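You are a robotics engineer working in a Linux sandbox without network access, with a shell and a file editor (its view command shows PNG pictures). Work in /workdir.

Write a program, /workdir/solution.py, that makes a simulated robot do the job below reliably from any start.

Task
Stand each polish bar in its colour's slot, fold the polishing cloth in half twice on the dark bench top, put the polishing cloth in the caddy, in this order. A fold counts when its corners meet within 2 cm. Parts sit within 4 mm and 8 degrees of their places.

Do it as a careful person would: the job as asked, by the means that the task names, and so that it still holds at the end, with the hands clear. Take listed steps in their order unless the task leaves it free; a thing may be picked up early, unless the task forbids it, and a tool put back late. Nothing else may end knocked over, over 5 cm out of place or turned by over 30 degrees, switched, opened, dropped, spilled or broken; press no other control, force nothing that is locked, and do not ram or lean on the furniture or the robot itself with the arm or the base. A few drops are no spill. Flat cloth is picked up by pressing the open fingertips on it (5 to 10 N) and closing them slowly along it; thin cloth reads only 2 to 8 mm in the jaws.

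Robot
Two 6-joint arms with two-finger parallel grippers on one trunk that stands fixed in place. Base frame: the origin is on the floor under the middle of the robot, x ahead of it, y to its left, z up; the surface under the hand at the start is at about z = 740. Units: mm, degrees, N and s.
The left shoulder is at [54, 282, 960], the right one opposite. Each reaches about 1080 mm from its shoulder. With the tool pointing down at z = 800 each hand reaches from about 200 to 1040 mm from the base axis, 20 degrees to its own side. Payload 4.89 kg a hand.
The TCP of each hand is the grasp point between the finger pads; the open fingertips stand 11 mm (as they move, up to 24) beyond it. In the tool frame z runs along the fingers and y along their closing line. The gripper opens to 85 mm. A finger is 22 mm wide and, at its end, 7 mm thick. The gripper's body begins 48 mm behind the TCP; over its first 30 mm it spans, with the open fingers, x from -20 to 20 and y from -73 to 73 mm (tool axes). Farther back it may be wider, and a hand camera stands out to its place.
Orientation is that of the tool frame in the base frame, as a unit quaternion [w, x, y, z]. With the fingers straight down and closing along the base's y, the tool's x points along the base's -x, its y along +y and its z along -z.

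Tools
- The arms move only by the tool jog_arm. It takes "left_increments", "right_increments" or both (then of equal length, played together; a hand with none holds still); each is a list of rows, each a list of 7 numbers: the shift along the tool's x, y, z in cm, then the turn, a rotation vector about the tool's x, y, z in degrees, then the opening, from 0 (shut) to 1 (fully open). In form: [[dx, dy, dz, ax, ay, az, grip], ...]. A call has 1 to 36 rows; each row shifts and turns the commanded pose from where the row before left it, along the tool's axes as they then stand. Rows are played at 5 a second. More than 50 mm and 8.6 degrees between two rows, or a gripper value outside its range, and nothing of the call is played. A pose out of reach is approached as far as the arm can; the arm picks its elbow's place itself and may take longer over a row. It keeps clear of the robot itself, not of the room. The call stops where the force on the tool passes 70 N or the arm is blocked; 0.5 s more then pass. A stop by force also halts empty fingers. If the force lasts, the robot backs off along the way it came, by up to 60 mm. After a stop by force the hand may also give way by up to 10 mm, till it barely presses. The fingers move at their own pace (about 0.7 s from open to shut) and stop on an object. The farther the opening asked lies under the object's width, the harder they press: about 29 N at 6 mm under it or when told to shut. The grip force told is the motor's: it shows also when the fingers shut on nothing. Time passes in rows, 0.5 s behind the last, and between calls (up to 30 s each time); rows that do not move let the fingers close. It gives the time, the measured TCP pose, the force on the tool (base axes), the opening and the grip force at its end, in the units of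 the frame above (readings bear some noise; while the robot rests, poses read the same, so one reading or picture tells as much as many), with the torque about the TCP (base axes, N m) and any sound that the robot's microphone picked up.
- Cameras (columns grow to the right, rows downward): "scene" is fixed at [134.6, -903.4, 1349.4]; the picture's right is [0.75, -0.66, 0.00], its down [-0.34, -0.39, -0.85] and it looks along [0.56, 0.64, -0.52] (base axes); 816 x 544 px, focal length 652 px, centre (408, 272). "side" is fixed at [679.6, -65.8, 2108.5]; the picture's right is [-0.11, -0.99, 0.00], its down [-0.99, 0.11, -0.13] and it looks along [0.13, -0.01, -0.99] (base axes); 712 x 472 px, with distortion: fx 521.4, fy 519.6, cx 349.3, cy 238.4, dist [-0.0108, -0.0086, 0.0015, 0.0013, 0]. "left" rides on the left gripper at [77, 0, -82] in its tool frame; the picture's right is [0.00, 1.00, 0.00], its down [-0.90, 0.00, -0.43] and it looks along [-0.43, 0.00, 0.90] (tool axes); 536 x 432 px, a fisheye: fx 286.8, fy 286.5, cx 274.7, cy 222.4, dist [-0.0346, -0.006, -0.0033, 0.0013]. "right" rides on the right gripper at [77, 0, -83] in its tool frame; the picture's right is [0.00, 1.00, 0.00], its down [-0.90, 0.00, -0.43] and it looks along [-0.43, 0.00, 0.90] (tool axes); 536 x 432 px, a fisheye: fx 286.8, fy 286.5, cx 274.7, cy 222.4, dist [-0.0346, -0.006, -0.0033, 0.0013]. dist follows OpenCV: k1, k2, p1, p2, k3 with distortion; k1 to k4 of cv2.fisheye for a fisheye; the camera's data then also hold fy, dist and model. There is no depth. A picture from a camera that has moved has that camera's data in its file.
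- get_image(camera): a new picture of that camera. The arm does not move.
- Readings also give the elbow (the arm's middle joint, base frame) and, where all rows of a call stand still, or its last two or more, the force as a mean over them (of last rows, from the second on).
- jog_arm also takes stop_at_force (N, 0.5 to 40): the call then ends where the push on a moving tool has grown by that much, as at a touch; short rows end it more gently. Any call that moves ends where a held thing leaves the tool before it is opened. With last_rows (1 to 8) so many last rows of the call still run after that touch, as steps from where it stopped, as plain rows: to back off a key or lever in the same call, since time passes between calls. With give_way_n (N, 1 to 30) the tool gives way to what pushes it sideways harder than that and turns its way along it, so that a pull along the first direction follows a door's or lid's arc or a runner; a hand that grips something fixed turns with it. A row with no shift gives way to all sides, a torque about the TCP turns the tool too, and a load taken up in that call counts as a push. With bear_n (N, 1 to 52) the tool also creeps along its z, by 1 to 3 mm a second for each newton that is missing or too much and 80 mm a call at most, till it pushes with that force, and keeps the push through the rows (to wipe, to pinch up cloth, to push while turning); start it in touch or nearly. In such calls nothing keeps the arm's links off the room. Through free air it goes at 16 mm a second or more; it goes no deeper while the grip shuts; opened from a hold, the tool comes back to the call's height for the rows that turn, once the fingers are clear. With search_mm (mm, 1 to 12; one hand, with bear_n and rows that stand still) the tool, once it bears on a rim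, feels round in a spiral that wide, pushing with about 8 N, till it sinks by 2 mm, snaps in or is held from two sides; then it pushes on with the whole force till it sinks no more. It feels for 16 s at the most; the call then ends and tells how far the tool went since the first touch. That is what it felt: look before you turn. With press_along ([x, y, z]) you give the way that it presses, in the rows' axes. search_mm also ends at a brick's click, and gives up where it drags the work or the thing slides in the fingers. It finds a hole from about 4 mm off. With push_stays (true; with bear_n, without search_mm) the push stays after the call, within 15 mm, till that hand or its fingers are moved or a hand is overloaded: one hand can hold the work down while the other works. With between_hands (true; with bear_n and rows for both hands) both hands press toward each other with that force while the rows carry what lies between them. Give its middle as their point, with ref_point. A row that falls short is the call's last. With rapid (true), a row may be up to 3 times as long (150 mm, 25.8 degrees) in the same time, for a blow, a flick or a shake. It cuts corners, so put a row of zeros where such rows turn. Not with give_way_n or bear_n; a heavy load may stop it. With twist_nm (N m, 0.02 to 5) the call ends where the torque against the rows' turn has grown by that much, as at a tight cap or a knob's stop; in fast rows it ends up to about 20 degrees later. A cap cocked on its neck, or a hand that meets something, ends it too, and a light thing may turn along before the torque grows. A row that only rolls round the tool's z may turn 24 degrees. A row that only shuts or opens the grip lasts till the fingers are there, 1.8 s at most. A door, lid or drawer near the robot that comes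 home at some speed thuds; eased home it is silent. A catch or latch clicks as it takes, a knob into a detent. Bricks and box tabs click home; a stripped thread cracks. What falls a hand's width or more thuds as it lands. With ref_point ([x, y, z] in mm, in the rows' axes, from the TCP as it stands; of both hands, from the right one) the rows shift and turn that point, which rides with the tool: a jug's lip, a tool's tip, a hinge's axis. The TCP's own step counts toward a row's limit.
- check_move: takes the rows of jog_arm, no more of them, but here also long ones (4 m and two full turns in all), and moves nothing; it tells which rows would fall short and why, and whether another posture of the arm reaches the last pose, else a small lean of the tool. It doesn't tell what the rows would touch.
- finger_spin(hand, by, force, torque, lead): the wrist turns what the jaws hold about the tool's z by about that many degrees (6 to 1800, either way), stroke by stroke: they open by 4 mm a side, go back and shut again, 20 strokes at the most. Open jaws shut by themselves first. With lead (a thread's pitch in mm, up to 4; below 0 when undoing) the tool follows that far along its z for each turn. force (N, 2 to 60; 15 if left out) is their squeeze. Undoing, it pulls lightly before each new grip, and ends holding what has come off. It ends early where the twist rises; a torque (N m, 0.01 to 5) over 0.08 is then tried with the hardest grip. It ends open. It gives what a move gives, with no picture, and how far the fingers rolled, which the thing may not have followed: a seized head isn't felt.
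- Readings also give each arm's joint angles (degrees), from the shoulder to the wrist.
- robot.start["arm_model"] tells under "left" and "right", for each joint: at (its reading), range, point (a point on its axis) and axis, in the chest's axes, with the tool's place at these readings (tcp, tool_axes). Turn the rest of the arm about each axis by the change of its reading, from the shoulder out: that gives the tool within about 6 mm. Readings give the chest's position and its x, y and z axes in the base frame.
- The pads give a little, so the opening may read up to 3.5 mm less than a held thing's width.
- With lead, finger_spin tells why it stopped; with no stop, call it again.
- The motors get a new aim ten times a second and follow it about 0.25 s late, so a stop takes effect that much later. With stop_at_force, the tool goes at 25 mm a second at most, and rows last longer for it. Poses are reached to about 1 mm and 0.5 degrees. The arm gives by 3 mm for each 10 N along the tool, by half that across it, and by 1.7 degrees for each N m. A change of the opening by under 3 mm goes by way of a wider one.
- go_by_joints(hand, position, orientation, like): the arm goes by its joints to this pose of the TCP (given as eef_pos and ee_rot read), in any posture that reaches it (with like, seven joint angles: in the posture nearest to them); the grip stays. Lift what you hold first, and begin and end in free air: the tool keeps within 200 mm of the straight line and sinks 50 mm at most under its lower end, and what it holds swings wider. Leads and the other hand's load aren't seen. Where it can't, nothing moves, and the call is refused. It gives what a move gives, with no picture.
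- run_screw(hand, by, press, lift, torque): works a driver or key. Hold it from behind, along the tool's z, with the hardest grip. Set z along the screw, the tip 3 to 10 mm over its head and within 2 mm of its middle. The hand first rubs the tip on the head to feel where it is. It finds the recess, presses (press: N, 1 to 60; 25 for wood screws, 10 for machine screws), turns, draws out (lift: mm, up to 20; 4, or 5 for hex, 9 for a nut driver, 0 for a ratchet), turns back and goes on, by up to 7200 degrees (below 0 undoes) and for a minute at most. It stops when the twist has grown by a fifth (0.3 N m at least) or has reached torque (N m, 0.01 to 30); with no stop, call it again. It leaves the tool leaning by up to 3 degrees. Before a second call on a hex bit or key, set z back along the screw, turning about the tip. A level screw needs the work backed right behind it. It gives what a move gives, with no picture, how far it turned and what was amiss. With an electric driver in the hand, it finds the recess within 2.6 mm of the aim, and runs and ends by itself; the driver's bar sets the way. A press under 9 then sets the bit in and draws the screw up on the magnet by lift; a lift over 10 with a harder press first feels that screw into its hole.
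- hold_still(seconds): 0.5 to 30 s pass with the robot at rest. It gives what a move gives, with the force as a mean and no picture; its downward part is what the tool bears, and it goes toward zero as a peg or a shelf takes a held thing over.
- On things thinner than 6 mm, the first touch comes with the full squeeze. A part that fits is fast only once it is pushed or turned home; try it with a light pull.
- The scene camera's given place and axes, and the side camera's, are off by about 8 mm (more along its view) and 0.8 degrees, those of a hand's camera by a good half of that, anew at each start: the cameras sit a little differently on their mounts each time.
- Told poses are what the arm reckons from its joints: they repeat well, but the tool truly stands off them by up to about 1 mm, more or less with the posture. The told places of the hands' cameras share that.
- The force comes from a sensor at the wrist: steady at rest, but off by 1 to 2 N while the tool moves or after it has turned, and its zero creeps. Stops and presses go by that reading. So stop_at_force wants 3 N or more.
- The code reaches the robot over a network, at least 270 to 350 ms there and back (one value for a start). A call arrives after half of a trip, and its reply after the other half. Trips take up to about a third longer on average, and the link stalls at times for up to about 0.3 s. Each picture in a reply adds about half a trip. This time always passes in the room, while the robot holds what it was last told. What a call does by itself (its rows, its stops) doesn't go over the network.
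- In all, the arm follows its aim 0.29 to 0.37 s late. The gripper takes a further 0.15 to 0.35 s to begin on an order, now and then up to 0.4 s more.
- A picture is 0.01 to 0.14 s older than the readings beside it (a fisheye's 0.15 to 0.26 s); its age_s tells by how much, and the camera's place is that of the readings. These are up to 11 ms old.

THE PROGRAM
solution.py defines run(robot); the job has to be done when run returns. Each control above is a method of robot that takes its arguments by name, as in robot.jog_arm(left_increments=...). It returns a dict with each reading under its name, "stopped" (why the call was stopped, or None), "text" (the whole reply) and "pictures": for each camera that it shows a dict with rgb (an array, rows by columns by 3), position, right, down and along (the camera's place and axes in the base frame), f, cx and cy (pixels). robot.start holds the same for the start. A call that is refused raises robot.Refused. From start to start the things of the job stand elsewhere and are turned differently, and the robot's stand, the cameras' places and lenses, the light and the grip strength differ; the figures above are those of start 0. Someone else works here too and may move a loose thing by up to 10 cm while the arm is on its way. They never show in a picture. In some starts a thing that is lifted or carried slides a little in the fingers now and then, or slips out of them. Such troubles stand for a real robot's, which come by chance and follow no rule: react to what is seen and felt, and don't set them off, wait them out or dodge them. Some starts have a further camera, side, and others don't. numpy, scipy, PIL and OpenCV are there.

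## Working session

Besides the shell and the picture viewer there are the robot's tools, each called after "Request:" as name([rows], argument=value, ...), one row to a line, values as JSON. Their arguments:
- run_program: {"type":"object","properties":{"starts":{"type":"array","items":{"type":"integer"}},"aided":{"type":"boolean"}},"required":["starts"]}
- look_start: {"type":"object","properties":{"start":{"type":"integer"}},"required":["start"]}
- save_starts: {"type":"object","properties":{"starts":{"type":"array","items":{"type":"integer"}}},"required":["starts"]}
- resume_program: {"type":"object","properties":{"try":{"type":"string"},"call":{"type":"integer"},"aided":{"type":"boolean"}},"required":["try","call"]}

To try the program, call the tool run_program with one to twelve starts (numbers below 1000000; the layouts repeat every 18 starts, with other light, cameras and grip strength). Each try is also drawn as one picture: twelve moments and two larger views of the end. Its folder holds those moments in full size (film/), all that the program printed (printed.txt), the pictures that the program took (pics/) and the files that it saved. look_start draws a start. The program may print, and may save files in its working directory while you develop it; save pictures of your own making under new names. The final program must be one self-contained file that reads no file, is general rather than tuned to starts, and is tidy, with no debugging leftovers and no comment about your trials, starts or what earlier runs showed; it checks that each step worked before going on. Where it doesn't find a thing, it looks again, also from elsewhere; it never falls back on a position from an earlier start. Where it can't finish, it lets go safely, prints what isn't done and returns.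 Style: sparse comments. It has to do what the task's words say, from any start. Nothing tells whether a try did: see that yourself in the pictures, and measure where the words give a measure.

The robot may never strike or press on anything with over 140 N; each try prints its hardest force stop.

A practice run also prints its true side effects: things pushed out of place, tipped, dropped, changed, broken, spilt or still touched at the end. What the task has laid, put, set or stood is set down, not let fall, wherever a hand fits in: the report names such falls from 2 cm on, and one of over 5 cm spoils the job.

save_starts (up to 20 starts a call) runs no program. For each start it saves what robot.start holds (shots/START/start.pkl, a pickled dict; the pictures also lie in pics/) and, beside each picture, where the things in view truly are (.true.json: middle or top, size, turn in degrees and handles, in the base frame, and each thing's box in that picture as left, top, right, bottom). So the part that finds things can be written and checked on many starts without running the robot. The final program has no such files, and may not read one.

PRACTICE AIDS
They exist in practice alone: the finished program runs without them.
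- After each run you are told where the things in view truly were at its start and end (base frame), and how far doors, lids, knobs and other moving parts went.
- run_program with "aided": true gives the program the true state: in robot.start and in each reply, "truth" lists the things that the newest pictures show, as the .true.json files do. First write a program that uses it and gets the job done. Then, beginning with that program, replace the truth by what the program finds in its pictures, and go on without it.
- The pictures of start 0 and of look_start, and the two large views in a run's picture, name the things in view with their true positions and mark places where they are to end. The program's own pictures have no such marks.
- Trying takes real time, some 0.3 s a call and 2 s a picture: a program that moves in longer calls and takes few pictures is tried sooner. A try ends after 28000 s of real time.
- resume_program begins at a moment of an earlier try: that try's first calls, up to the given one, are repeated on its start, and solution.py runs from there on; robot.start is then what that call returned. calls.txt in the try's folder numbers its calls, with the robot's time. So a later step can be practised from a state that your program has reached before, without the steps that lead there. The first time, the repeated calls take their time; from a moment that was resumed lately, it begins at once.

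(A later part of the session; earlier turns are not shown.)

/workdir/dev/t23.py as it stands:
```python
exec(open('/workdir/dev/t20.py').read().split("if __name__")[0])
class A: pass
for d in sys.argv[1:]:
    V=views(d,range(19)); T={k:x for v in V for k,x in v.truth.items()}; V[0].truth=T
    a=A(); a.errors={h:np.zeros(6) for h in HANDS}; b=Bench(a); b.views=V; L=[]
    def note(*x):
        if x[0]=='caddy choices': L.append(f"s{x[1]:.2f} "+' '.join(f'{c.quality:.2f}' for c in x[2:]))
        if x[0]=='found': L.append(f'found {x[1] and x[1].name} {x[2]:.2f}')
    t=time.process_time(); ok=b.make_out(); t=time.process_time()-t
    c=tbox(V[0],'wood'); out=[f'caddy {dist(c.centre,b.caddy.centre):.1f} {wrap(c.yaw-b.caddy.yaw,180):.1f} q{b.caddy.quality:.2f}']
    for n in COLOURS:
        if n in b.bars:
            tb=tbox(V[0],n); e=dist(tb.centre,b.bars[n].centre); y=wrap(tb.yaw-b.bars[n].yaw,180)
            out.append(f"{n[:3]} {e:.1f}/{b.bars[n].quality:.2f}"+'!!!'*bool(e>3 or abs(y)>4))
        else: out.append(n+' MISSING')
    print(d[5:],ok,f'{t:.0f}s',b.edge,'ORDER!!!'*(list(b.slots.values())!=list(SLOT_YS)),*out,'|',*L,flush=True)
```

Request:
run_program(starts=[180,181,182,183,184,185,186,187,188,189,190,191], aided=true)

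```text
start 180: the program ran to its end; ended at 29 s after 18 calls; force stops 0; side effects: none; picture: runs/020_start180/film.png
truly, at the start (base frame, mm): black polish bar middle [759.0, -62.0, 777.0], turned 61.0 degrees; brown polish bar middle [698.0, -32.0, 777.0], turned 78.0 degrees; white polish bar middle [662.0, -262.0, 777.0], turned -132.0 degrees; green polish bar middle [814.0, 388.0, 778.0], turned 83.0 degrees; blue polish bar middle [822.0, -116.0, 777.0], turned 146.0 degrees; red polish bar middle [780.0, 7.0, 777.0], turned -92.0 degrees; polishing cloth middle [879.0, 285.0, 761.0], its own corners [[825.0, 374.0, 741.0], [832.0, 270.0, 743.0], [834.0, 236.0, 750.0], [983.0, 351.0, 741.0]], 25% lying open; dark bench top top [945.0, -40.0, 740.0], turned -90.0 degrees; caddy top [821.0, -370.0, 748.0], turned -90.0 degrees; caddy middle [844.0, -370.0, 758.0], turned -90.0 degrees
truly, at the end (base frame, mm): black polish bar middle [759.0, -62.0, 777.0], turned 61.0 degrees; brown polish bar middle [698.0, -32.0, 777.0], turned 78.0 degrees; white polish bar middle [662.0, -262.0, 777.0], turned -132.0 degrees; green polish bar middle [814.0, 388.0, 778.0], turned 83.0 degrees; blue polish bar middle [822.0, -116.0, 777.0], turned 146.0 degrees; red polish bar middle [780.0, 7.0, 777.0], turned -92.0 degrees; polishing cloth middle [879.0, 285.0, 761.0], its own corners [[825.0, 374.0, 741.0], [832.0, 270.0, 743.0], [834.0, 236.0, 750.0], [983.0, 351.0, 741.0]], 25% lying open; dark bench top top [945.0, -40.0, 740.0], turned -90.0 degrees; caddy top [821.0, -370.0, 748.0], turned -90.0 degrees; caddy middle [844.0, -370.0, 758.0], turned -90.0 degrees; leaflet middle [1120.0, -308.0, 873.0], turned -88.0 degrees

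start 181: the program ran to its end; ended at 30 s after 18 calls; force stops 0; side effects: none; picture: runs/020_start181/film.png
truly, at the start (base frame, mm): black polish bar middle [759.0, -211.0, 777.0], turned -84.0 degrees; brown polish bar middle [816.0, -107.0, 777.0], turned -88.0 degrees; white polish bar middle [642.0, -305.0, 777.0], turned -85.0 degrees; green polish bar middle [715.0, -13.0, 777.0], turned 87.0 degrees; blue polish bar middle [703.0, -211.0, 777.0], turned -86.0 degrees; red polish bar middle [662.0, 36.0, 777.0], turned -18.0 degrees; polishing cloth middle [922.0, 259.0, 758.0], its own corners [[871.0, 359.0, 741.0], [904.0, 277.0, 741.0], [869.0, 205.0, 751.0], [1028.0, 322.0, 741.0]], 27% lying open; dark bench top top [945.0, -90.0, 740.0], turned -90.0 degrees; caddy top [821.0, -420.0, 748.0], turned -90.0 degrees; caddy middle [844.0, -420.0, 758.0], turned -90.0 degrees
truly, at the end (base frame, mm): black polish bar middle [759.0, -211.0, 777.0], turned -84.0 degrees; brown polish bar middle [816.0, -107.0, 777.0], turned -88.0 degrees; white polish bar middle [642.0, -305.0, 777.0], turned -85.0 degrees; green polish bar middle [715.0, -13.0, 777.0], turned 87.0 degrees; blue polish bar middle [703.0, -211.0, 777.0], turned -86.0 degrees; red polish bar middle [662.0, 36.0, 777.0], turned -18.0 degrees; polishing cloth middle [922.0, 259.0, 758.0], its own corners [[871.0, 359.0, 741.0], [904.0, 277.0, 741.0], [869.0, 205.0, 751.0], [1028.0, 322.0, 741.0]], 27% lying open; dark bench top top [945.0, -90.0, 740.0], turned -90.0 degrees; caddy top [821.0, -420.0, 748.0], turned -90.0 degrees; caddy middle [844.0, -420.0, 758.0], turned -90.0 degrees

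start 182: the program ran to its end; ended at 28 s after 18 calls; force stops 0; side effects: none; picture: runs/020_start182/film.png
truly, at the start (base frame, mm): black polish bar middle [760.0, -253.0, 777.0], turned 78.0 degrees; brown polish bar middle [643.0, 48.0, 777.0], turned 37.0 degrees; white polish bar middle [622.0, -176.0, 777.0], turned -17.0 degrees; green polish bar middle [900.0, 105.0, 777.0], turned -142.0 degrees; blue polish bar middle [884.0, -219.0, 777.0], turned -122.0 degrees; red polish bar middle [735.0, 208.0, 777.0], turned 155.0 degrees; polishing cloth middle [950.0, 287.0, 758.0], its own corners [[882.0, 363.0, 741.0], [934.0, 297.0, 741.0], [903.0, 249.0, 741.0], [1057.0, 346.0, 741.0]], 26% lying open; dark bench top top [945.0, -90.0, 740.0], turned -90.0 degrees; caddy top [821.0, -420.0, 748.0], turned -90.0 degrees; caddy middle [844.0, -420.0, 758.0], turned -90.0 degrees
truly, at the end (base frame, mm): black polish bar middle [760.0, -253.0, 777.0], turned 78.0 degrees; brown polish bar middle [643.0, 48.0, 777.0], turned 37.0 degrees; white polish bar middle [622.0, -176.0, 777.0], turned -17.0 degrees; green polish bar middle [900.0, 105.0, 777.0], turned -142.0 degrees; blue polish bar middle [884.0, -219.0, 777.0], turned -122.0 degrees; red polish bar middle [735.0, 208.0, 777.0], turned 155.0 degrees; polishing cloth middle [950.0, 287.0, 758.0], its own corners [[882.0, 363.0, 741.0], [934.0, 297.0, 741.0], [903.0, 249.0, 741.0], [1057.0, 346.0, 741.0]], 26% lying open; dark bench top top [945.0, -90.0, 740.0], turned -90.0 degrees; caddy top [821.0, -420.0, 748.0], turned -90.0 degrees; caddy middle [844.0, -420.0, 758.0], turned -90.0 degrees; leaflet middle [1114.0, -381.0, 873.0], turned -91.0 degrees

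start 183: the program ran to its end; ended at 27 s after 18 calls; force stops 0; side effects: none; picture: runs/020_start183/film.png
truly, at the start (base frame, mm): black polish bar middle [670.0, -501.0, 777.0], turned 117.0 degrees; brown polish bar middle [846.0, 88.0, 777.0], turned -4.0 degrees; white polish bar middle [716.0, -254.0, 777.0], turned -52.0 degrees; green polish bar middle [793.0, 12.0, 777.0], turned -62.0 degrees; blue polish bar middle [636.0, -130.0, 777.0], turned 30.0 degrees; red polish bar middle [658.0, -67.0, 777.0], turned 143.0 degrees; polishing cloth middle [856.0, 296.0, 760.0], its own corners [[756.0, 335.0, 744.0], [830.0, 291.0, 742.0], [818.0, 234.0, 741.0], [909.0, 386.0, 741.0]], 23% lying open; dark bench top top [945.0, -90.0, 740.0], turned -90.0 degrees; caddy top [821.0, -420.0, 748.0], turned -90.0 degrees; caddy middle [844.0, -420.0, 758.0], turned -90.0 degrees
truly, at the end (base frame, mm): black polish bar middle [670.0, -501.0, 777.0], turned 117.0 degrees; brown polish bar middle [846.0, 88.0, 777.0], turned -4.0 degrees; white polish bar middle [716.0, -254.0, 777.0], turned -52.0 degrees; green polish bar middle [793.0, 12.0, 777.0], turned -62.0 degrees; blue polish bar middle [636.0, -130.0, 777.0], turned 30.0 degrees; red polish bar middle [658.0, -67.0, 777.0], turned 143.0 degrees; polishing cloth middle [856.0, 296.0, 760.0], its own corners [[756.0, 335.0, 744.0], [830.0, 291.0, 742.0], [818.0, 234.0, 741.0], [909.0, 386.0, 741.0]], 23% lying open; dark bench top top [945.0, -90.0, 740.0], turned -90.0 degrees; caddy top [821.0, -420.0, 748.0], turned -90.0 degrees; caddy middle [844.0, -420.0, 758.0], turned -90.0 degrees

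start 184: the program ran to its end; ended at 28 s after 18 calls; force stops 0; side effects: none; picture: runs/020_start184/film.png
truly, at the start (base frame, mm): black polish bar middle [909.0, -139.0, 777.0], turned -152.0 degrees; brown polish bar middle [709.0, -123.0, 777.0], turned -124.0 degrees; white polish bar middle [678.0, -184.0, 777.0], turned -103.0 degrees; green polish bar middle [737.0, 212.0, 777.0], turned -75.0 degrees; blue polish bar middle [745.0, -200.0, 777.0], turned 95.0 degrees; red polish bar middle [872.0, -31.0, 777.0], turned 158.0 degrees; polishing cloth middle [965.0, 299.0, 762.0], its own corners [[866.0, 330.0, 754.0], [924.0, 282.0, 743.0], [950.0, 212.0, 741.0], [1035.0, 391.0, 741.0]], 25% lying open; dark bench top top [945.0, -40.0, 740.0], turned -90.0 degrees; caddy top [821.0, -370.0, 748.0], turned -90.0 degrees; caddy middle [844.0, -370.0, 758.0], turned -90.0 degrees
truly, at the end (base frame, mm): black polish bar middle [909.0, -139.0, 777.0], turned -152.0 degrees; brown polish bar middle [709.0, -123.0, 777.0], turned -124.0 degrees; white polish bar middle [678.0, -184.0, 777.0], turned -103.0 degrees; green polish bar middle [737.0, 212.0, 777.0], turned -75.0 degrees; blue polish bar middle [745.0, -200.0, 777.0], turned 95.0 degrees; red polish bar middle [872.0, -31.0, 777.0], turned 158.0 degrees; polishing cloth middle [965.0, 299.0, 762.0], its own corners [[866.0, 330.0, 754.0], [924.0, 282.0, 743.0], [950.0, 212.0, 741.0], [1035.0, 391.0, 741.0]], 25% lying open; dark bench top top [945.0, -40.0, 740.0], turned -90.0 degrees; caddy top [821.0, -370.0, 748.0], turned -90.0 degrees; caddy middle [844.0, -370.0, 758.0], turned -90.0 degrees; leaflet middle [1122.0, -380.0, 873.0], turned -92.0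 degrees

start 185: the program ran to its end; ended at 31 s after 18 calls; force stops 0; side effects: none; picture: runs/020_start185/film.png
truly, at the start (base frame, mm): black polish bar middle [883.0, -147.0, 777.0], turned -102.0 degrees; brown polish bar middle [898.0, 139.0, 777.0], turned -57.0 degrees; white polish bar middle [674.0, -476.0, 777.0], turned 108.0 degrees; green polish bar middle [681.0, 138.0, 777.0], turned 131.0 degrees; blue polish bar middle [860.0, 80.0, 777.0], turned 168.0 degrees; red polish bar middle [673.0, 15.0, 777.0], turned 43.0 degrees; polishing cloth middle [945.0, 347.0, 759.0], its own corners [[850.0, 388.0, 745.0], [921.0, 354.0, 741.0], [929.0, 275.0, 755.0], [1031.0, 449.0, 741.0]], 27% lying open; dark bench top top [945.0, 10.0, 740.0], turned -90.0 degrees; caddy top [821.0, -320.0, 748.0], turned -90.0 degrees; caddy middle [844.0, -320.0, 758.0], turned -90.0 degrees
truly, at the end (base frame, mm): black polish bar middle [883.0, -147.0, 777.0], turned -102.0 degrees; brown polish bar middle [898.0, 139.0, 777.0], turned -57.0 degrees; white polish bar middle [674.0, -476.0, 777.0], turned 108.0 degrees; green polish bar middle [681.0, 138.0, 777.0], turned 131.0 degrees; blue polish bar middle [860.0, 80.0, 777.0], turned 168.0 degrees; red polish bar middle [673.0, 15.0, 777.0], turned 43.0 degrees; polishing cloth middle [945.0, 347.0, 759.0], its own corners [[850.0, 388.0, 745.0], [921.0, 354.0, 741.0], [929.0, 275.0, 755.0], [1031.0, 449.0, 741.0]], 27% lying open; dark bench top top [945.0, 10.0, 740.0], turned -90.0 degrees; caddy top [821.0, -320.0, 748.0], turned -90.0 degrees; caddy middle [844.0, -320.0, 758.0], turned -90.0 degrees; leaflet middle [1119.0, -347.0, 873.0], turned -86.0 degrees

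start 186: the program ran to its end; ended at 27 s after 18 calls; force stops 0; side effects: none; picture: runs/020_start186/film.png
truly, at the start (base frame, mm): black polish bar middle [647.0, 57.0, 777.0], turned -72.0 degrees; brown polish bar middle [751.0, 462.0, 777.0], turned -60.0 degrees; white polish bar middle [664.0, -357.0, 777.0], turned -77.0 degrees; green polish bar middle [723.0, 288.0, 777.0], turned -10.0 degrees; blue polish bar middle [670.0, -481.0, 777.0], turned 145.0 degrees; red polish bar middle [764.0, 228.0, 777.0], turned 154.0 degrees; polishing cloth middle [930.0, 305.0, 757.0], its own corners [[833.0, 346.0, 748.0], [905.0, 303.0, 741.0], [915.0, 239.0, 744.0], [1001.0, 399.0, 741.0]], 26% lying open; dark bench top top [945.0, 10.0, 740.0], turned -90.0 degrees; caddy top [821.0, -320.0, 748.0], turned -90.0 degrees; caddy middle [844.0, -320.0, 758.0], turned -90.0 degrees
truly, at the end (base frame, mm): black polish bar middle [647.0, 57.0, 777.0], turned -72.0 degrees; brown polish bar middle [751.0, 462.0, 777.0], turned -60.0 degrees; white polish bar middle [664.0, -357.0, 777.0], turned -77.0 degrees; green polish bar middle [723.0, 288.0, 777.0], turned -10.0 degrees; blue polish bar middle [670.0, -481.0, 777.0], turned 145.0 degrees; red polish bar middle [764.0, 228.0, 777.0], turned 154.0 degrees; polishing cloth middle [930.0, 305.0, 757.0], its own corners [[833.0, 346.0, 748.0], [905.0, 303.0, 741.0], [915.0, 239.0, 744.0], [1001.0, 399.0, 741.0]], 26% lying open; dark bench top top [945.0, 10.0, 740.0], turned -90.0 degrees; caddy top [821.0, -320.0, 748.0], turned -90.0 degrees; caddy middle [844.0, -320.0, 758.0], turned -90.0 degrees; leaflet middle [1112.0, -167.0, 873.0], turned -89.0 degrees

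start 187: the program ran to its end; ended at 27 s after 18 calls; force stops 0; side effects: none; picture: runs/020_start187/film.png
truly, at the start (base frame, mm): black polish bar middle [754.0, -264.0, 777.0], turned 171.0 degrees; brown polish bar middle [850.0, 307.0, 777.0], turned -156.0 degrees; white polish bar middle [702.0, -498.0, 777.0], turned -124.0 degrees; green polish bar middle [906.0, 99.0, 777.0], turned -115.0 degrees; blue polish bar middle [729.0, -134.0, 777.0], turned -2.0 degrees; red polish bar middle [720.0, -49.0, 777.0], turned -101.0 degrees; polishing cloth middle [991.0, 208.0, 760.0], its own corners [[898.0, 263.0, 742.0], [956.0, 196.0, 741.0], [940.0, 159.0, 741.0], [1078.0, 273.0, 741.0]], 22% lying open; dark bench top top [995.0, -90.0, 740.0], turned -90.0 degrees; caddy top [871.0, -420.0, 748.0], turned -90.0 degrees; caddy middle [894.0, -420.0, 758.0], turned -90.0 degrees
truly, at the end (base frame, mm): black polish bar middle [754.0, -264.0, 777.0], turned 171.0 degrees; brown polish bar middle [850.0, 307.0, 777.0], turned -156.0 degrees; white polish bar middle [702.0, -498.0, 777.0], turned -124.0 degrees; green polish bar middle [906.0, 99.0, 777.0], turned -115.0 degrees; blue polish bar middle [729.0, -134.0, 777.0], turned -2.0 degrees; red polish bar middle [720.0, -49.0, 777.0], turned -101.0 degrees; polishing cloth middle [991.0, 208.0, 760.0], its own corners [[898.0, 263.0, 742.0], [956.0, 196.0, 741.0], [940.0, 159.0, 741.0], [1078.0, 273.0, 741.0]], 22% lying open; dark bench top top [995.0, -90.0, 740.0], turned -90.0 degrees; caddy top [871.0, -420.0, 748.0], turned -90.0 degrees; caddy middle [894.0, -420.0, 758.0], turned -90.0 degrees

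start 188: the program ran to its end; ended at 29 s after 18 calls; force stops 0; side effects: none; picture: runs/020_start188/film.png
truly, at the start (base frame, mm): black polish bar middle [815.0, -532.0, 777.0], turned 118.0 degrees; brown polish bar middle [903.0, -13.0, 777.0], turned -81.0 degrees; white polish bar middle [681.0, -385.0, 777.0], turned -18.0 degrees; green polish bar middle [707.0, 307.0, 777.0], turned 105.0 degrees; blue polish bar middle [661.0, -570.0, 777.0], turned 34.0 degrees; red polish bar middle [801.0, 410.0, 777.0], turned 70.0 degrees; polishing cloth middle [886.0, 261.0, 757.0], its own corners [[797.0, 323.0, 741.0], [864.0, 269.0, 746.0], [877.0, 194.0, 765.0], [935.0, 363.0, 741.0]], 26% lying open; dark bench top top [945.0, -90.0, 740.0], turned -90.0 degrees; caddy top [808.0, -212.0, 748.0], turned 90.0 degrees
truly, at the end (base frame, mm): black polish bar middle [815.0, -532.0, 777.0], turned 118.0 degrees; brown polish bar middle [903.0, -13.0, 777.0], turned -81.0 degrees; white polish bar middle [681.0, -385.0, 777.0], turned -18.0 degrees; green polish bar middle [707.0, 307.0, 777.0], turned 105.0 degrees; blue polish bar middle [661.0, -570.0, 777.0], turned 34.0 degrees; red polish bar middle [801.0, 410.0, 777.0], turned 70.0 degrees; polishing cloth middle [886.0, 261.0, 757.0], its own corners [[797.0, 323.0, 741.0], [864.0, 269.0, 746.0], [877.0, 194.0, 765.0], [935.0, 363.0, 741.0]], 26% lying open; dark bench top top [945.0, -90.0, 740.0], turned -90.0 degrees; caddy top [808.0, -212.0, 748.0], turned 90.0 degrees; caddy middle [785.0, -212.0, 758.0], turned 90.0 degrees; leaflet middle [1057.0, -273.0, 873.0], turned -91.0 degrees

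start 189: the program ran to its end; ended at 28 s after 18 calls; force stops 0; side effects: none; picture: runs/020_start189/film.png
truly, at the start (base frame, mm): black polish bar middle [694.0, -463.0, 777.0], turned -24.0 degrees; brown polish bar middle [769.0, 132.0, 777.0], turned -3.0 degrees; white polish bar middle [707.0, -226.0, 777.0], turned 125.0 degrees; green polish bar middle [715.0, 49.0, 777.0], turned 51.0 degrees; blue polish bar middle [739.0, -56.0, 777.0], turned 41.0 degrees; red polish bar middle [901.0, 136.0, 777.0], turned 160.0 degrees; polishing cloth middle [938.0, 340.0, 758.0], its own corners [[880.0, 432.0, 744.0], [917.0, 357.0, 743.0], [890.0, 187.0, 742.0], [1064.0, 374.0, 741.0]], 33% lying open; dark bench top top [995.0, -40.0, 740.0], turned -90.0 degrees; caddy top [871.0, -370.0, 748.0], turned -90.0 degrees
truly, at the end (base frame, mm): black polish bar middle [694.0, -463.0, 777.0], turned -24.0 degrees; brown polish bar middle [769.0, 132.0, 777.0], turned -3.0 degrees; white polish bar middle [707.0, -226.0, 777.0], turned 125.0 degrees; green polish bar middle [715.0, 49.0, 777.0], turned 51.0 degrees; blue polish bar middle [739.0, -56.0, 777.0], turned 41.0 degrees; red polish bar middle [901.0, 136.0, 777.0], turned 160.0 degrees; polishing cloth middle [938.0, 340.0, 758.0], its own corners [[880.0, 432.0, 744.0], [917.0, 357.0, 743.0], [890.0, 187.0, 742.0], [1064.0, 374.0, 741.0]], 33% lying open; dark bench top top [995.0, -40.0, 740.0], turned -90.0 degrees; caddy top [871.0, -370.0, 748.0], turned -90.0 degrees; caddy middle [894.0, -370.0, 758.0], turned -90.0 degrees

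start 190: the program ran to its end; ended at 27 s after 18 calls; force stops 0; side effects: none; picture: runs/020_start190/film.png
truly, at the start (base frame, mm): black polish bar middle [709.0, -257.0, 777.0], turned -121.0 degrees; brown polish bar middle [748.0, 45.0, 777.0], turned 138.0 degrees; white polish bar middle [838.0, -158.0, 777.0], turned 82.0 degrees; green polish bar middle [850.0, 181.0, 777.0], turned 6.0 degrees; blue polish bar middle [769.0, -42.0, 777.0], turned -13.0 degrees; red polish bar middle [732.0, 143.0, 777.0], turned 20.0 degrees; polishing cloth middle [933.0, 305.0, 758.0], its own corners [[863.0, 377.0, 742.0], [916.0, 321.0, 742.0], [892.0, 249.0, 741.0], [1014.0, 394.0, 741.0]], 25% lying open; dark bench top top [995.0, -40.0, 740.0], turned -90.0 degrees; caddy top [871.0, -370.0, 748.0], turned -90.0 degrees
truly, at the end (base frame, mm): black polish bar middle [709.0, -257.0, 777.0], turned -121.0 degrees; brown polish bar middle [748.0, 45.0, 777.0], turned 138.0 degrees; white polish bar middle [838.0, -158.0, 777.0], turned 82.0 degrees; green polish bar middle [850.0, 181.0, 777.0], turned 6.0 degrees; blue polish bar middle [769.0, -42.0, 777.0], turned -13.0 degrees; red polish bar middle [732.0, 143.0, 777.0], turned 20.0 degrees; polishing cloth middle [933.0, 305.0, 758.0], its own corners [[863.0, 377.0, 742.0], [916.0, 321.0, 742.0], [892.0, 249.0, 741.0], [1014.0, 394.0, 741.0]], 25% lying open; dark bench top top [995.0, -40.0, 740.0], turned -90.0 degrees; caddy top [871.0, -370.0, 748.0], turned -90.0 degrees; caddy middle [894.0, -370.0, 758.0], turned -90.0 degrees

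start 191: the program ran to its end; ended at 28 s after 18 calls; force stops 0; side effects: none; picture: runs/020_start191/film.png
truly, at the start (base frame, mm): black polish bar middle [777.0, 3.0, 777.0], turned 90.0 degrees; brown polish bar middle [888.0, 93.0, 777.0], turned -28.0 degrees; white polish bar middle [697.0, -498.0, 777.0], turned -152.0 degrees; green polish bar middle [740.0, 115.0, 777.0], turned 122.0 degrees; blue polish bar middle [698.0, -2.0, 777.0], turned 75.0 degrees; red polish bar middle [789.0, 185.0, 777.0], turned 47.0 degrees; polishing cloth middle [944.0, 346.0, 759.0], its own corners [[850.0, 393.0, 745.0], [925.0, 344.0, 741.0], [915.0, 269.0, 749.0], [1027.0, 449.0, 741.0]], 26% lying open; dark bench top top [945.0, 10.0, 740.0], turned -90.0 degrees; caddy top [821.0, -320.0, 748.0], turned -90.0 degrees; caddy middle [844.0, -320.0, 758.0], turned -90.0 degrees
truly, at the end (base frame, mm): black polish bar middle [777.0, 3.0, 777.0], turned 90.0 degrees; brown polish bar middle [888.0, 93.0, 777.0], turned -28.0 degrees; white polish bar middle [697.0, -498.0, 777.0], turned -152.0 degrees; green polish bar middle [740.0, 115.0, 777.0], turned 122.0 degrees; blue polish bar middle [698.0, -2.0, 777.0], turned 75.0 degrees; red polish bar middle [789.0, 185.0, 777.0], turned 47.0 degrees; polishing cloth middle [944.0, 346.0, 759.0], its own corners [[850.0, 393.0, 745.0], [925.0, 344.0, 741.0], [915.0, 269.0, 749.0], [1027.0, 449.0, 741.0]], 26% lying open; dark bench top top [945.0, 10.0, 740.0], turned -90.0 degrees; caddy top [821.0, -320.0, 748.0], turned -90.0 degrees; caddy middle [844.0, -320.0, 758.0], turned -90.0 degrees; leaflet middle [1119.0, -236.0, 873.0], turned -93.0 degrees
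```

```bash
cd /workdir; (python3 dev/t23.py runs/020_start18[0-5] > /tmp/a.txt &  python3 dev/t23.py runs/020_start18[6-9] runs/020_start19* > /tmp/b.txt; wait); cat /tmp/a.txt /tmp/b.txt
```

```text
020_start180 True 15s 596.0  caddy 0.3 0.0 q0.84 bla 1.1/0.99 bro 1.5/0.99 whi 0.8/0.93 gre 1.7/0.83 blu 1.3/0.96 red 0.9/0.99 | s1.54 0.50 0.35 0.32 0.41 found brown 0.75
020_start181 True 13s 595.0  caddy 0.5 -0.1 q0.83 bla 1.1/0.97 bro 1.3/0.99 whi 0.5/0.92 gre 0.8/0.95 blu 0.8/0.94 red 1.0/0.97 | s1.53 0.60 0.29 0.47 0.45 found green 0.81
020_start182 True 7s 595.0  caddy 0.6 -0.1 q0.82 bla 1.1/0.98 bro 0.5/0.98 whi 0.9/0.87 gre 0.9/0.95 blu 0.6/0.96 red 1.0/0.98 | s1.49 0.55 0.30 0.41 0.42
020_start183 True 11s 594.5  caddy 1.5 -0.0 q0.79 bla 1.4/0.97 bro 1.5/0.99 whi 2.0/0.94 gre 1.6/0.98 blu 1.1/0.97 red 0.9/0.99 | s1.39 0.52 0.27 0.45 0.26
020_start184 True 10s 596.0  caddy 0.6 0.0 q0.86 bla 0.8/0.99 bro 0.9/0.98 whi 0.8/0.90 gre 0.7/0.99 blu 0.8/0.96 red 1.2/0.98 | s1.54 0.38 0.29 0.27 0.33
020_start185 True 11s 595.5  caddy 0.4 0.0 q0.85 bla 0.6/0.96 bro 0.7/0.99 whi 0.8/0.98 gre 0.8/0.97 blu 0.8/0.98 red 0.6/0.99 | s1.50 0.60 0.33 0.47 0.34 found brown 0.74
020_start186 True 12s 595.5  caddy 0.9 -0.1 q0.85 bla 0.6/1.00 bro 0.8/0.98 whi 0.7/0.96 gre 0.9/0.96 blu 1.3/1.00 red 1.1/1.00 | s1.51 0.65 0.26 0.43 0.33
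020_start187 True 12s 645.0  caddy 0.6 -0.0 q0.81 bla 0.5/0.99 bro 0.8/0.98 whi 0.5/0.97 gre 1.0/0.93 blu 1.2/0.98 red 0.5/0.99 | s1.46 0.47 0.30 0.24 0.35
020_start188 True 9s 595.5  caddy 0.4 0.4 q0.87 bla 1.2/1.00 bro 0.6/0.96 whi 0.7/0.97 gre 0.6/0.97 blu 0.6/0.95 red 0.9/0.99 | s1.42 0.30 0.33 0.39 0.39
020_start189 True 9s 645.5  caddy 0.4 0.1 q0.84 bla 0.6/1.00 bro 0.8/0.98 whi 0.8/0.92 gre 0.6/0.95 blu 0.9/0.97 red 0.6/1.00 | s1.40 0.39 0.24 0.23 0.27
020_start190 True 8s 645.0  caddy 0.5 0.0 q0.86 bla 0.7/0.99 bro 0.9/0.98 whi 0.7/0.94 gre 0.6/0.99 blu 1.0/0.97 red 0.6/1.00 | s1.53 0.47 0.30 0.25 0.46
020_start191 True 13s 595.0  caddy 0.5 -0.0 q0.81 bla 0.7/1.00 bro 1.0/0.95 whi 0.5/0.97 gre 0.7/0.99 blu 0.8/0.96 red 0.8/0.99 | s1.54 0.32 0.31 0.17 0.40 found brown 0.73 found blue 0.83
```

```bash
cd /workdir; (python3 dev/t23.py runs/018_* runs/019_start{7,9,10,11,12} > /tmp/a.txt 2>&1 &  python3 dev/t23.py runs/013_start{0,1,2,3,4,5,6,7,16} runs/012_start{8,9} > /tmp/b.txt 2>&1; wait); cat /tmp/a.txt /tmp/b.txt | cut -c1-230
```

```text
018_start0 True 14s 594.5  caddy 1.0 -0.0 q0.86 bla 1.5/1.00 bro 1.3/0.97 whi 1.8/0.94 gre 1.7/0.87 blu 0.9/0.97 red 1.2/0.99 | s1.44 0.57 0.25 0.44 0.36 found brown 0.75 found red 0.83
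018_start1 True 13s 595.0  caddy 1.0 -0.0 q0.84 bla 1.2/0.99 bro 0.6/0.98 whi 1.1/0.95 gre 0.7/0.94 blu 0.7/0.97 red 0.6/0.98 | s1.53 0.73 0.25 0.45 0.44 found green 0.83
018_start2 True 10s 595.0  caddy 1.0 -0.0 q0.81 bla 0.6/0.99 bro 0.9/0.99 whi 0.9/0.88 gre 0.6/0.96 blu 0.7/0.98 red 0.8/0.99 | s1.51 0.55 0.34 0.35 0.36
018_start3 True 15s 595.0  caddy 1.6 0.1 q0.83 bla 1.4/0.97 bro 0.9/0.98 whi 1.5/0.96 gre 0.8/0.98 blu 0.9/0.97 red 0.8/0.99 | s1.52 0.42 0.21 0.33 0.38 found green 0.89
018_start4 True 12s 596.0  caddy 0.5 -0.0 q0.88 bla 0.6/0.99 bro 0.9/0.97 whi 1.0/0.89 gre 0.7/0.98 blu 0.9/0.96 red 0.9/0.98 | s1.56 0.56 0.31 0.36 0.41
018_start5 True 11s 595.5  caddy 0.8 0.1 q0.86 bla 0.6/0.97 bro 0.5/0.98 whi 0.7/0.97 gre 0.8/0.98 blu 0.8/0.98 red 0.6/0.98 | s1.44 0.64 0.32 0.39 0.30
018_start6 True 10s 595.5  caddy 0.2 0.1 q0.83 bla 0.8/1.00 bro 0.6/0.96 whi 1.1/0.97 gre 0.5/0.94 blu 0.8/0.98 red 0.7/0.99 | s1.43 0.43 0.30 0.26 0.23
018_start7 True 12s 646.0  caddy 1.1 0.1 q0.85 bla 1.1/0.98 bro 1.0/0.96 whi 0.6/0.97 gre 0.8/0.91 blu 0.7/0.98 red 1.4/0.99 | s1.45 0.52 0.28 0.30 0.40 found red 0.67
019_start7 True 10s 646.5  caddy 1.1 0.1 q0.84 bla 1.1/0.97 bro 1.0/0.96 whi 0.7/0.98 gre 0.6/0.95 blu 0.7/0.97 red 1.5/0.99 | s1.45 0.50 0.28 0.32 0.40
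019_start9 True 14s 645.0  caddy 1.3 0.1 q0.82 bla 0.9/1.00 bro 0.8/0.99 whi 1.3/0.96 gre 0.9/0.98 blu 1.1/0.97 red 1.1/0.98 | s1.49 0.40 0.24 0.18 0.34
019_start10 True 16s 645.5  caddy 1.4 -0.0 q0.88 bla 1.2/1.00 bro 0.5/0.98 whi 0.8/0.93 gre 0.7/0.95 blu 0.5/0.98 red 1.0/0.96 | s1.49 0.70 0.35 0.38 0.38
019_start11 True 12s 595.0  caddy 1.6 -0.0 q0.80 bla 0.9/1.00 bro 1.9/0.97 whi 1.0/0.96 gre 1.2/0.97 blu 1.0/0.97 red 0.9/0.98 | s1.53 0.42 0.31 0.27 0.25 found brown 0.74 found blue 0.81
019_start12 True 8s 595.5  caddy 0.5 -0.0 q0.85 bla 0.9/1.00 bro 1.1/0.96 whi 0.7/0.92 gre 0.7/0.95 blu 1.0/0.97 red 1.2/0.97 | s1.50 0.67 0.32 0.49 0.36
013_start0 True 14s 594.5  caddy 0.9 -0.0 q0.85 bla 1.4/1.00 bro 1.2/0.98 whi 1.7/0.95 gre 2.2/0.87 blu 0.8/0.97 red 1.2/0.97 | s1.44 0.58 0.24 0.42 0.32 found brown 0.74 found red 0.81
013_start1 True 13s 594.5  caddy 1.0 -0.0 q0.85 bla 1.2/0.99 bro 0.6/0.99 whi 1.1/0.95 gre 0.7/0.95 blu 0.7/0.97 red 0.6/0.98 | s1.53 0.72 0.26 0.45 0.43 found green 0.82
013_start2 True 9s 595.0  caddy 1.1 -0.0 q0.80 bla 0.5/0.99 bro 1.0/0.99 whi 0.9/0.88 gre 0.7/0.97 blu 0.7/0.98 red 1.0/0.99 | s1.51 0.49 0.32 0.35 0.34
013_start3 True 14s 595.0  caddy 1.5 0.1 q0.85 bla 1.5/0.96 bro 0.9/0.99 whi 1.4/0.94 gre 0.8/0.97 blu 0.9/0.98 red 0.8/0.99 | s1.52 0.45 0.22 0.32 0.38 found green 0.88
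013_start4 True 11s 596.0  caddy 0.4 -0.0 q0.86 bla 0.6/0.99 bro 0.8/0.98 whi 0.9/0.90 gre 0.7/0.98 blu 0.8/0.97 red 1.0/0.98 | s1.56 0.57 0.33 0.36 0.43
013_start5 True 11s 595.5  caddy 0.7 0.1 q0.86 bla 0.6/0.96 bro 0.5/1.00 whi 0.7/0.96 gre 0.8/0.96 blu 0.6/0.98 red 0.6/0.99 | s1.44 0.65 0.33 0.42 0.30
013_start6 True 10s 595.5  caddy 0.2 -0.1 q0.83 bla 0.7/1.00 bro 0.7/0.95 whi 0.9/0.96 gre 0.5/0.94 blu 0.6/0.98 red 0.8/0.98 | s1.43 0.44 0.26 0.28 0.27
013_start7 True 11s 646.0  caddy 1.1 0.1 q0.84 bla 1.1/0.98 bro 1.0/0.98 whi 0.6/0.96 gre 0.6/0.92 blu 0.8/0.98 red 1.5/0.99 | s1.45 0.51 0.29 0.33 0.40 found brown 0.79
013_start16 True 11s 595.5  caddy 1.1 0.0 q0.82 bla 0.7/0.99 bro 0.6/0.85 whi 0.7/0.93 gre 0.6/0.98 blu 0.8/0.98 red 0.9/0.97 | s1.51 0.27 0.32 0.27 0.27 found black 0.92
012_start8 True 13s 595.0  caddy 0.3 0.4 q0.88 bla 1.0/1.00 bro 0.5/0.97 whi 0.6/0.98 gre 1.1/0.98 blu 0.5/0.92 red 1.2/0.95 | s1.29 0.50 0.42 0.66 0.43
012_start9 True 15s 645.0  caddy 1.2 0.1 q0.84 bla 0.9/1.00 bro 0.9/1.00 whi 1.3/0.97 gre 1.0/0.96 blu 1.2/0.98 red 1.2/0.99 | s1.49 0.38 0.23 0.18 0.32
```

```bash
cd /workdir; grep -h "in slot" runs/019_*/log.txt | sed 's/.*in slot //' | awk '{print}' | sed 's/\[.*\] yaw[-0-9.]* / /' | cut -c1-70 | column -c 200 | head -50
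```

```text
bash: column: command not found
```

```bash
cd /workdir; grep "in slot" runs/019_*/log.txt | sed 's/runs.019_start//; s/.log.txt: *# in slot//; s/\[[-0-9., ]*\] yaw[-0-9.]* / /; s/, /,/g; s/,tilt0//' | paste - - - | cut -c1-170
```

```text
10 black q0.85 E[-2.4,-0.7,5.7],0.0	10 brown q0.80 E[4.3,-0.8,-6.0],-0.9	11 black q0.71 E[-2.0,-1.3,4.4],-0.1
11 brown q0.94 E[2.0,-0.6,-3.7],-0.2	11 white q0.98 E[-0.9,-1.0,1.2],-0.1	11 green q0.75 E[-0.9,-0.8,1.4],2.0
11 blue q0.98 E[-0.1,-0.3,-0.3],-0.2	11 red q0.95 E[0.7,-1.0,-1.4],-0.0	11 black q0.87 E[3.2,1.0,-4.1],-0.2
11 brown q0.68 E[-2.0,-0.8,1.0],0.8	11 white q0.52 E[-4.1,-1.0,0.1],-0.2	11 green q0.88 E[-6.2,-0.0,4.9],1.8
11 blue q0.70 E[-1.6,-0.7,0.7],-0.2	11 red q0.96 E[-1.5,-1.3,1.1],-0.2	12 black q0.88 E[-0.9,-0.2,2.8],-0.1
12 brown q0.96 E[2.8,0.2,-2.7],-0.1	12 white q1.00 E[0.9,0.3,0.8],-1.0	12 green q0.84 E[0.2,0.5,0.4],-0.1,tilt180
12 blue q0.89 E[1.8,0.3,-1.1],-1.0	13 black q0.94 E[1.3,-1.3,-1.1],0.0	13 brown q0.75 E[0.3,0.3,0.9],-0.2
14 black q0.86 E[-2.1,1.1,3.1],-0.1	14 brown q0.69 E[-3.2,-0.4,5.0],-0.2	14 white q0.98 E[-1.3,0.5,1.4],-0.1
14 green q0.82 E[0.3,0.0,-1.4],0.1	14 blue q0.87 E[-0.6,0.1,-0.1],-2.1	14 red q0.96 E[0.4,0.3,-0.6],0.2
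14 black q0.93 E[2.1,0.9,-2.0],0.2	14 brown q0.60 E[-0.5,-0.1,-1.1],0.2	14 white q0.69 E[-3.6,0.2,1.9],0.2
14 green q0.85 E[-5.2,0.9,4.1],0.2	14 blue q0.81 E[-4.5,0.7,3.7],-0.8	14 red q0.89 E[-0.8,-0.3,0.6],0.2
7 black q1.00 E[0.7,-0.3,2.3],-0.2	8 black q0.75 E[-1.3,-0.2,6.2],-0.4	8 brown q0.79 E[-1.3,-0.1,2.5],-0.4
8 white q0.96 E[0.6,-0.8,-0.2],-0.5	8 green q0.91 E[-0.9,0.4,0.8],-0.3	8 blue q0.96 E[0.0,0.3,0.7],-0.1,tilt180
8 red q0.91 E[0.3,1.1,-1.7],1.8	8 black q0.96 E[1.3,-2.5,-4.3],-0.3	8 brown q0.77 E[0.1,-1.7,-2.8],-0.3
8 white q1.00 E[-0.8,-0.5,2.8],-0.3	8 green q0.94 E[-2.8,-1.5,10.7],-0.3	8 blue q0.77 E[-0.1,0.4,-0.7],-0.3,tilt180
8 red q0.96 E[-0.9,-0.2,2.0],1.7	9 black q0.69 E[-4.6,1.0,7.1],-0.3	
```

```bash
cd /workdir; grep -n "FOLD2\|FOLD1\|OPEN\|BARS DONE" runs/019_start1[14]/log.txt runs/018_start[0-6]/log.txt | grep "FOLD2" | cut -c1-150; grep -A3 "CHECK" runs/019_start1[14]/log.txt | cut -c1-250; tail -3 runs/019_start11/calls.txt
```

```text
runs/019_start11/log.txt:468:   # FOLD2 283 True
runs/019_start14/log.txt:437:   # FOLD2 259 True
runs/018_start0/log.txt:482:   # FOLD2 288 True
runs/018_start1/log.txt:467:   # FOLD2 291 True
runs/018_start2/log.txt:449:   # FOLD2 273 True
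runs/018_start3/log.txt:453:   # FOLD2 279 True
runs/018_start4/log.txt:414:   # FOLD2 249 True
runs/018_start5/log.txt:470:   # FOLD2 281 True
runs/018_start6/log.txt:450:   # FOLD2 273 True
runs/019_start11/log.txt:   # CHECK [148.5, 336.5] [149.0, 328.3] 0.98 01:3 02:329 03:330 12:332 13:333 23:5 [[611.0, 215.0, 744.0], [610.0, 218.0, 743.0], [616.0, -114.0, 741.0], [620.0, -115.0, 744.0]]
runs/019_start11/log.txt-   # FOLD1 244
runs/019_start11/log.txt-[245] t=507/1223 l n=9 p=[683.4,173.5,839.4] F=[0.9,1.7,0.0] w=0.0 gf=22.5  
runs/019_start11/log.txt-[245] t=507/1223 r n=9 p=[688.4,-71.2,838.6] F=[-0.4,-1.2,-0.2] w=0.0 gf=25.2  
--
runs/019_start11/log.txt:   # CHECK [149.5, 171.4] [149.0, 168.2] 0.95 01:2 02:8 03:11 12:6 13:9 23:5 [[623.0, 93.0, 741.0], [622.0, 92.0, 742.0], [616.0, 93.0, 744.0], [615.0, 90.0, 748.0]]
runs/019_start11/log.txt-   # FOLD2 283 True
runs/019_start11/log.txt-[284] t=587/1466 r n=14 p=[790.6,-320.4,958.9] F=[-2.5,-1.6,1.2] w=85.2 gf=0.2  
runs/019_start11/log.txt-[285] look right [([[623,93,741],[622,92,742],[616,93,744],[615,90,748]],0.26,760.0)]
--
runs/019_start14/log.txt:   # CHECK [170.8, 298.6] [164.0, 293.4] 0.97 01:294 02:291 03:10 12:4 13:292 23:289 [[598.0, 180.0, 746.0], [596.0, -114.0, 746.0], [598.0, -111.0, 744.0], [607.0, 178.0, 741.0]]
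runs/019_start14/log.txt-   # FOLD1 220
runs/019_start14/log.txt-[221] t=459/1116 l n=9 p=[683.4,155.3,839.3] F=[-0.9,0.1,-0.3] w=0.0 gf=22.1  
runs/019_start14/log.txt-[221] t=459/1116 r n=9 p=[681.4,-88.3,839.9] F=[0.7,-0.4,-0.2] w=0.0 gf=22.7  
--
runs/019_start14/log.txt:   # CHECK [148.8, 170.2] [149.3, 169.2] 0.97 01:8 02:7 03:7 12:3 13:9 23:7 [[625.0, 86.0, 741.0], [621.0, 85.0, 748.0], [622.0, 83.0, 746.0], [627.0, 80.0, 743.0]]
runs/019_start14/log.txt-   # FOLD2 259 True
runs/019_start14/log.txt-[260] t=536/1336 l n=14 p=[560.9,480.3,1001.7] F=[0.4,0.3,-0.2] w=85.2 gf=0.1  
runs/019_start14/log.txt-[260] t=536/1336 r n=14 p=[791.7,-320.6,960.9] F=[-0.8,1.4,2.3] w=84.8 gf=0.1  
311 642.0 s jog_arm
312 642.3 s get_image
313 646.3 s jog_arm
```

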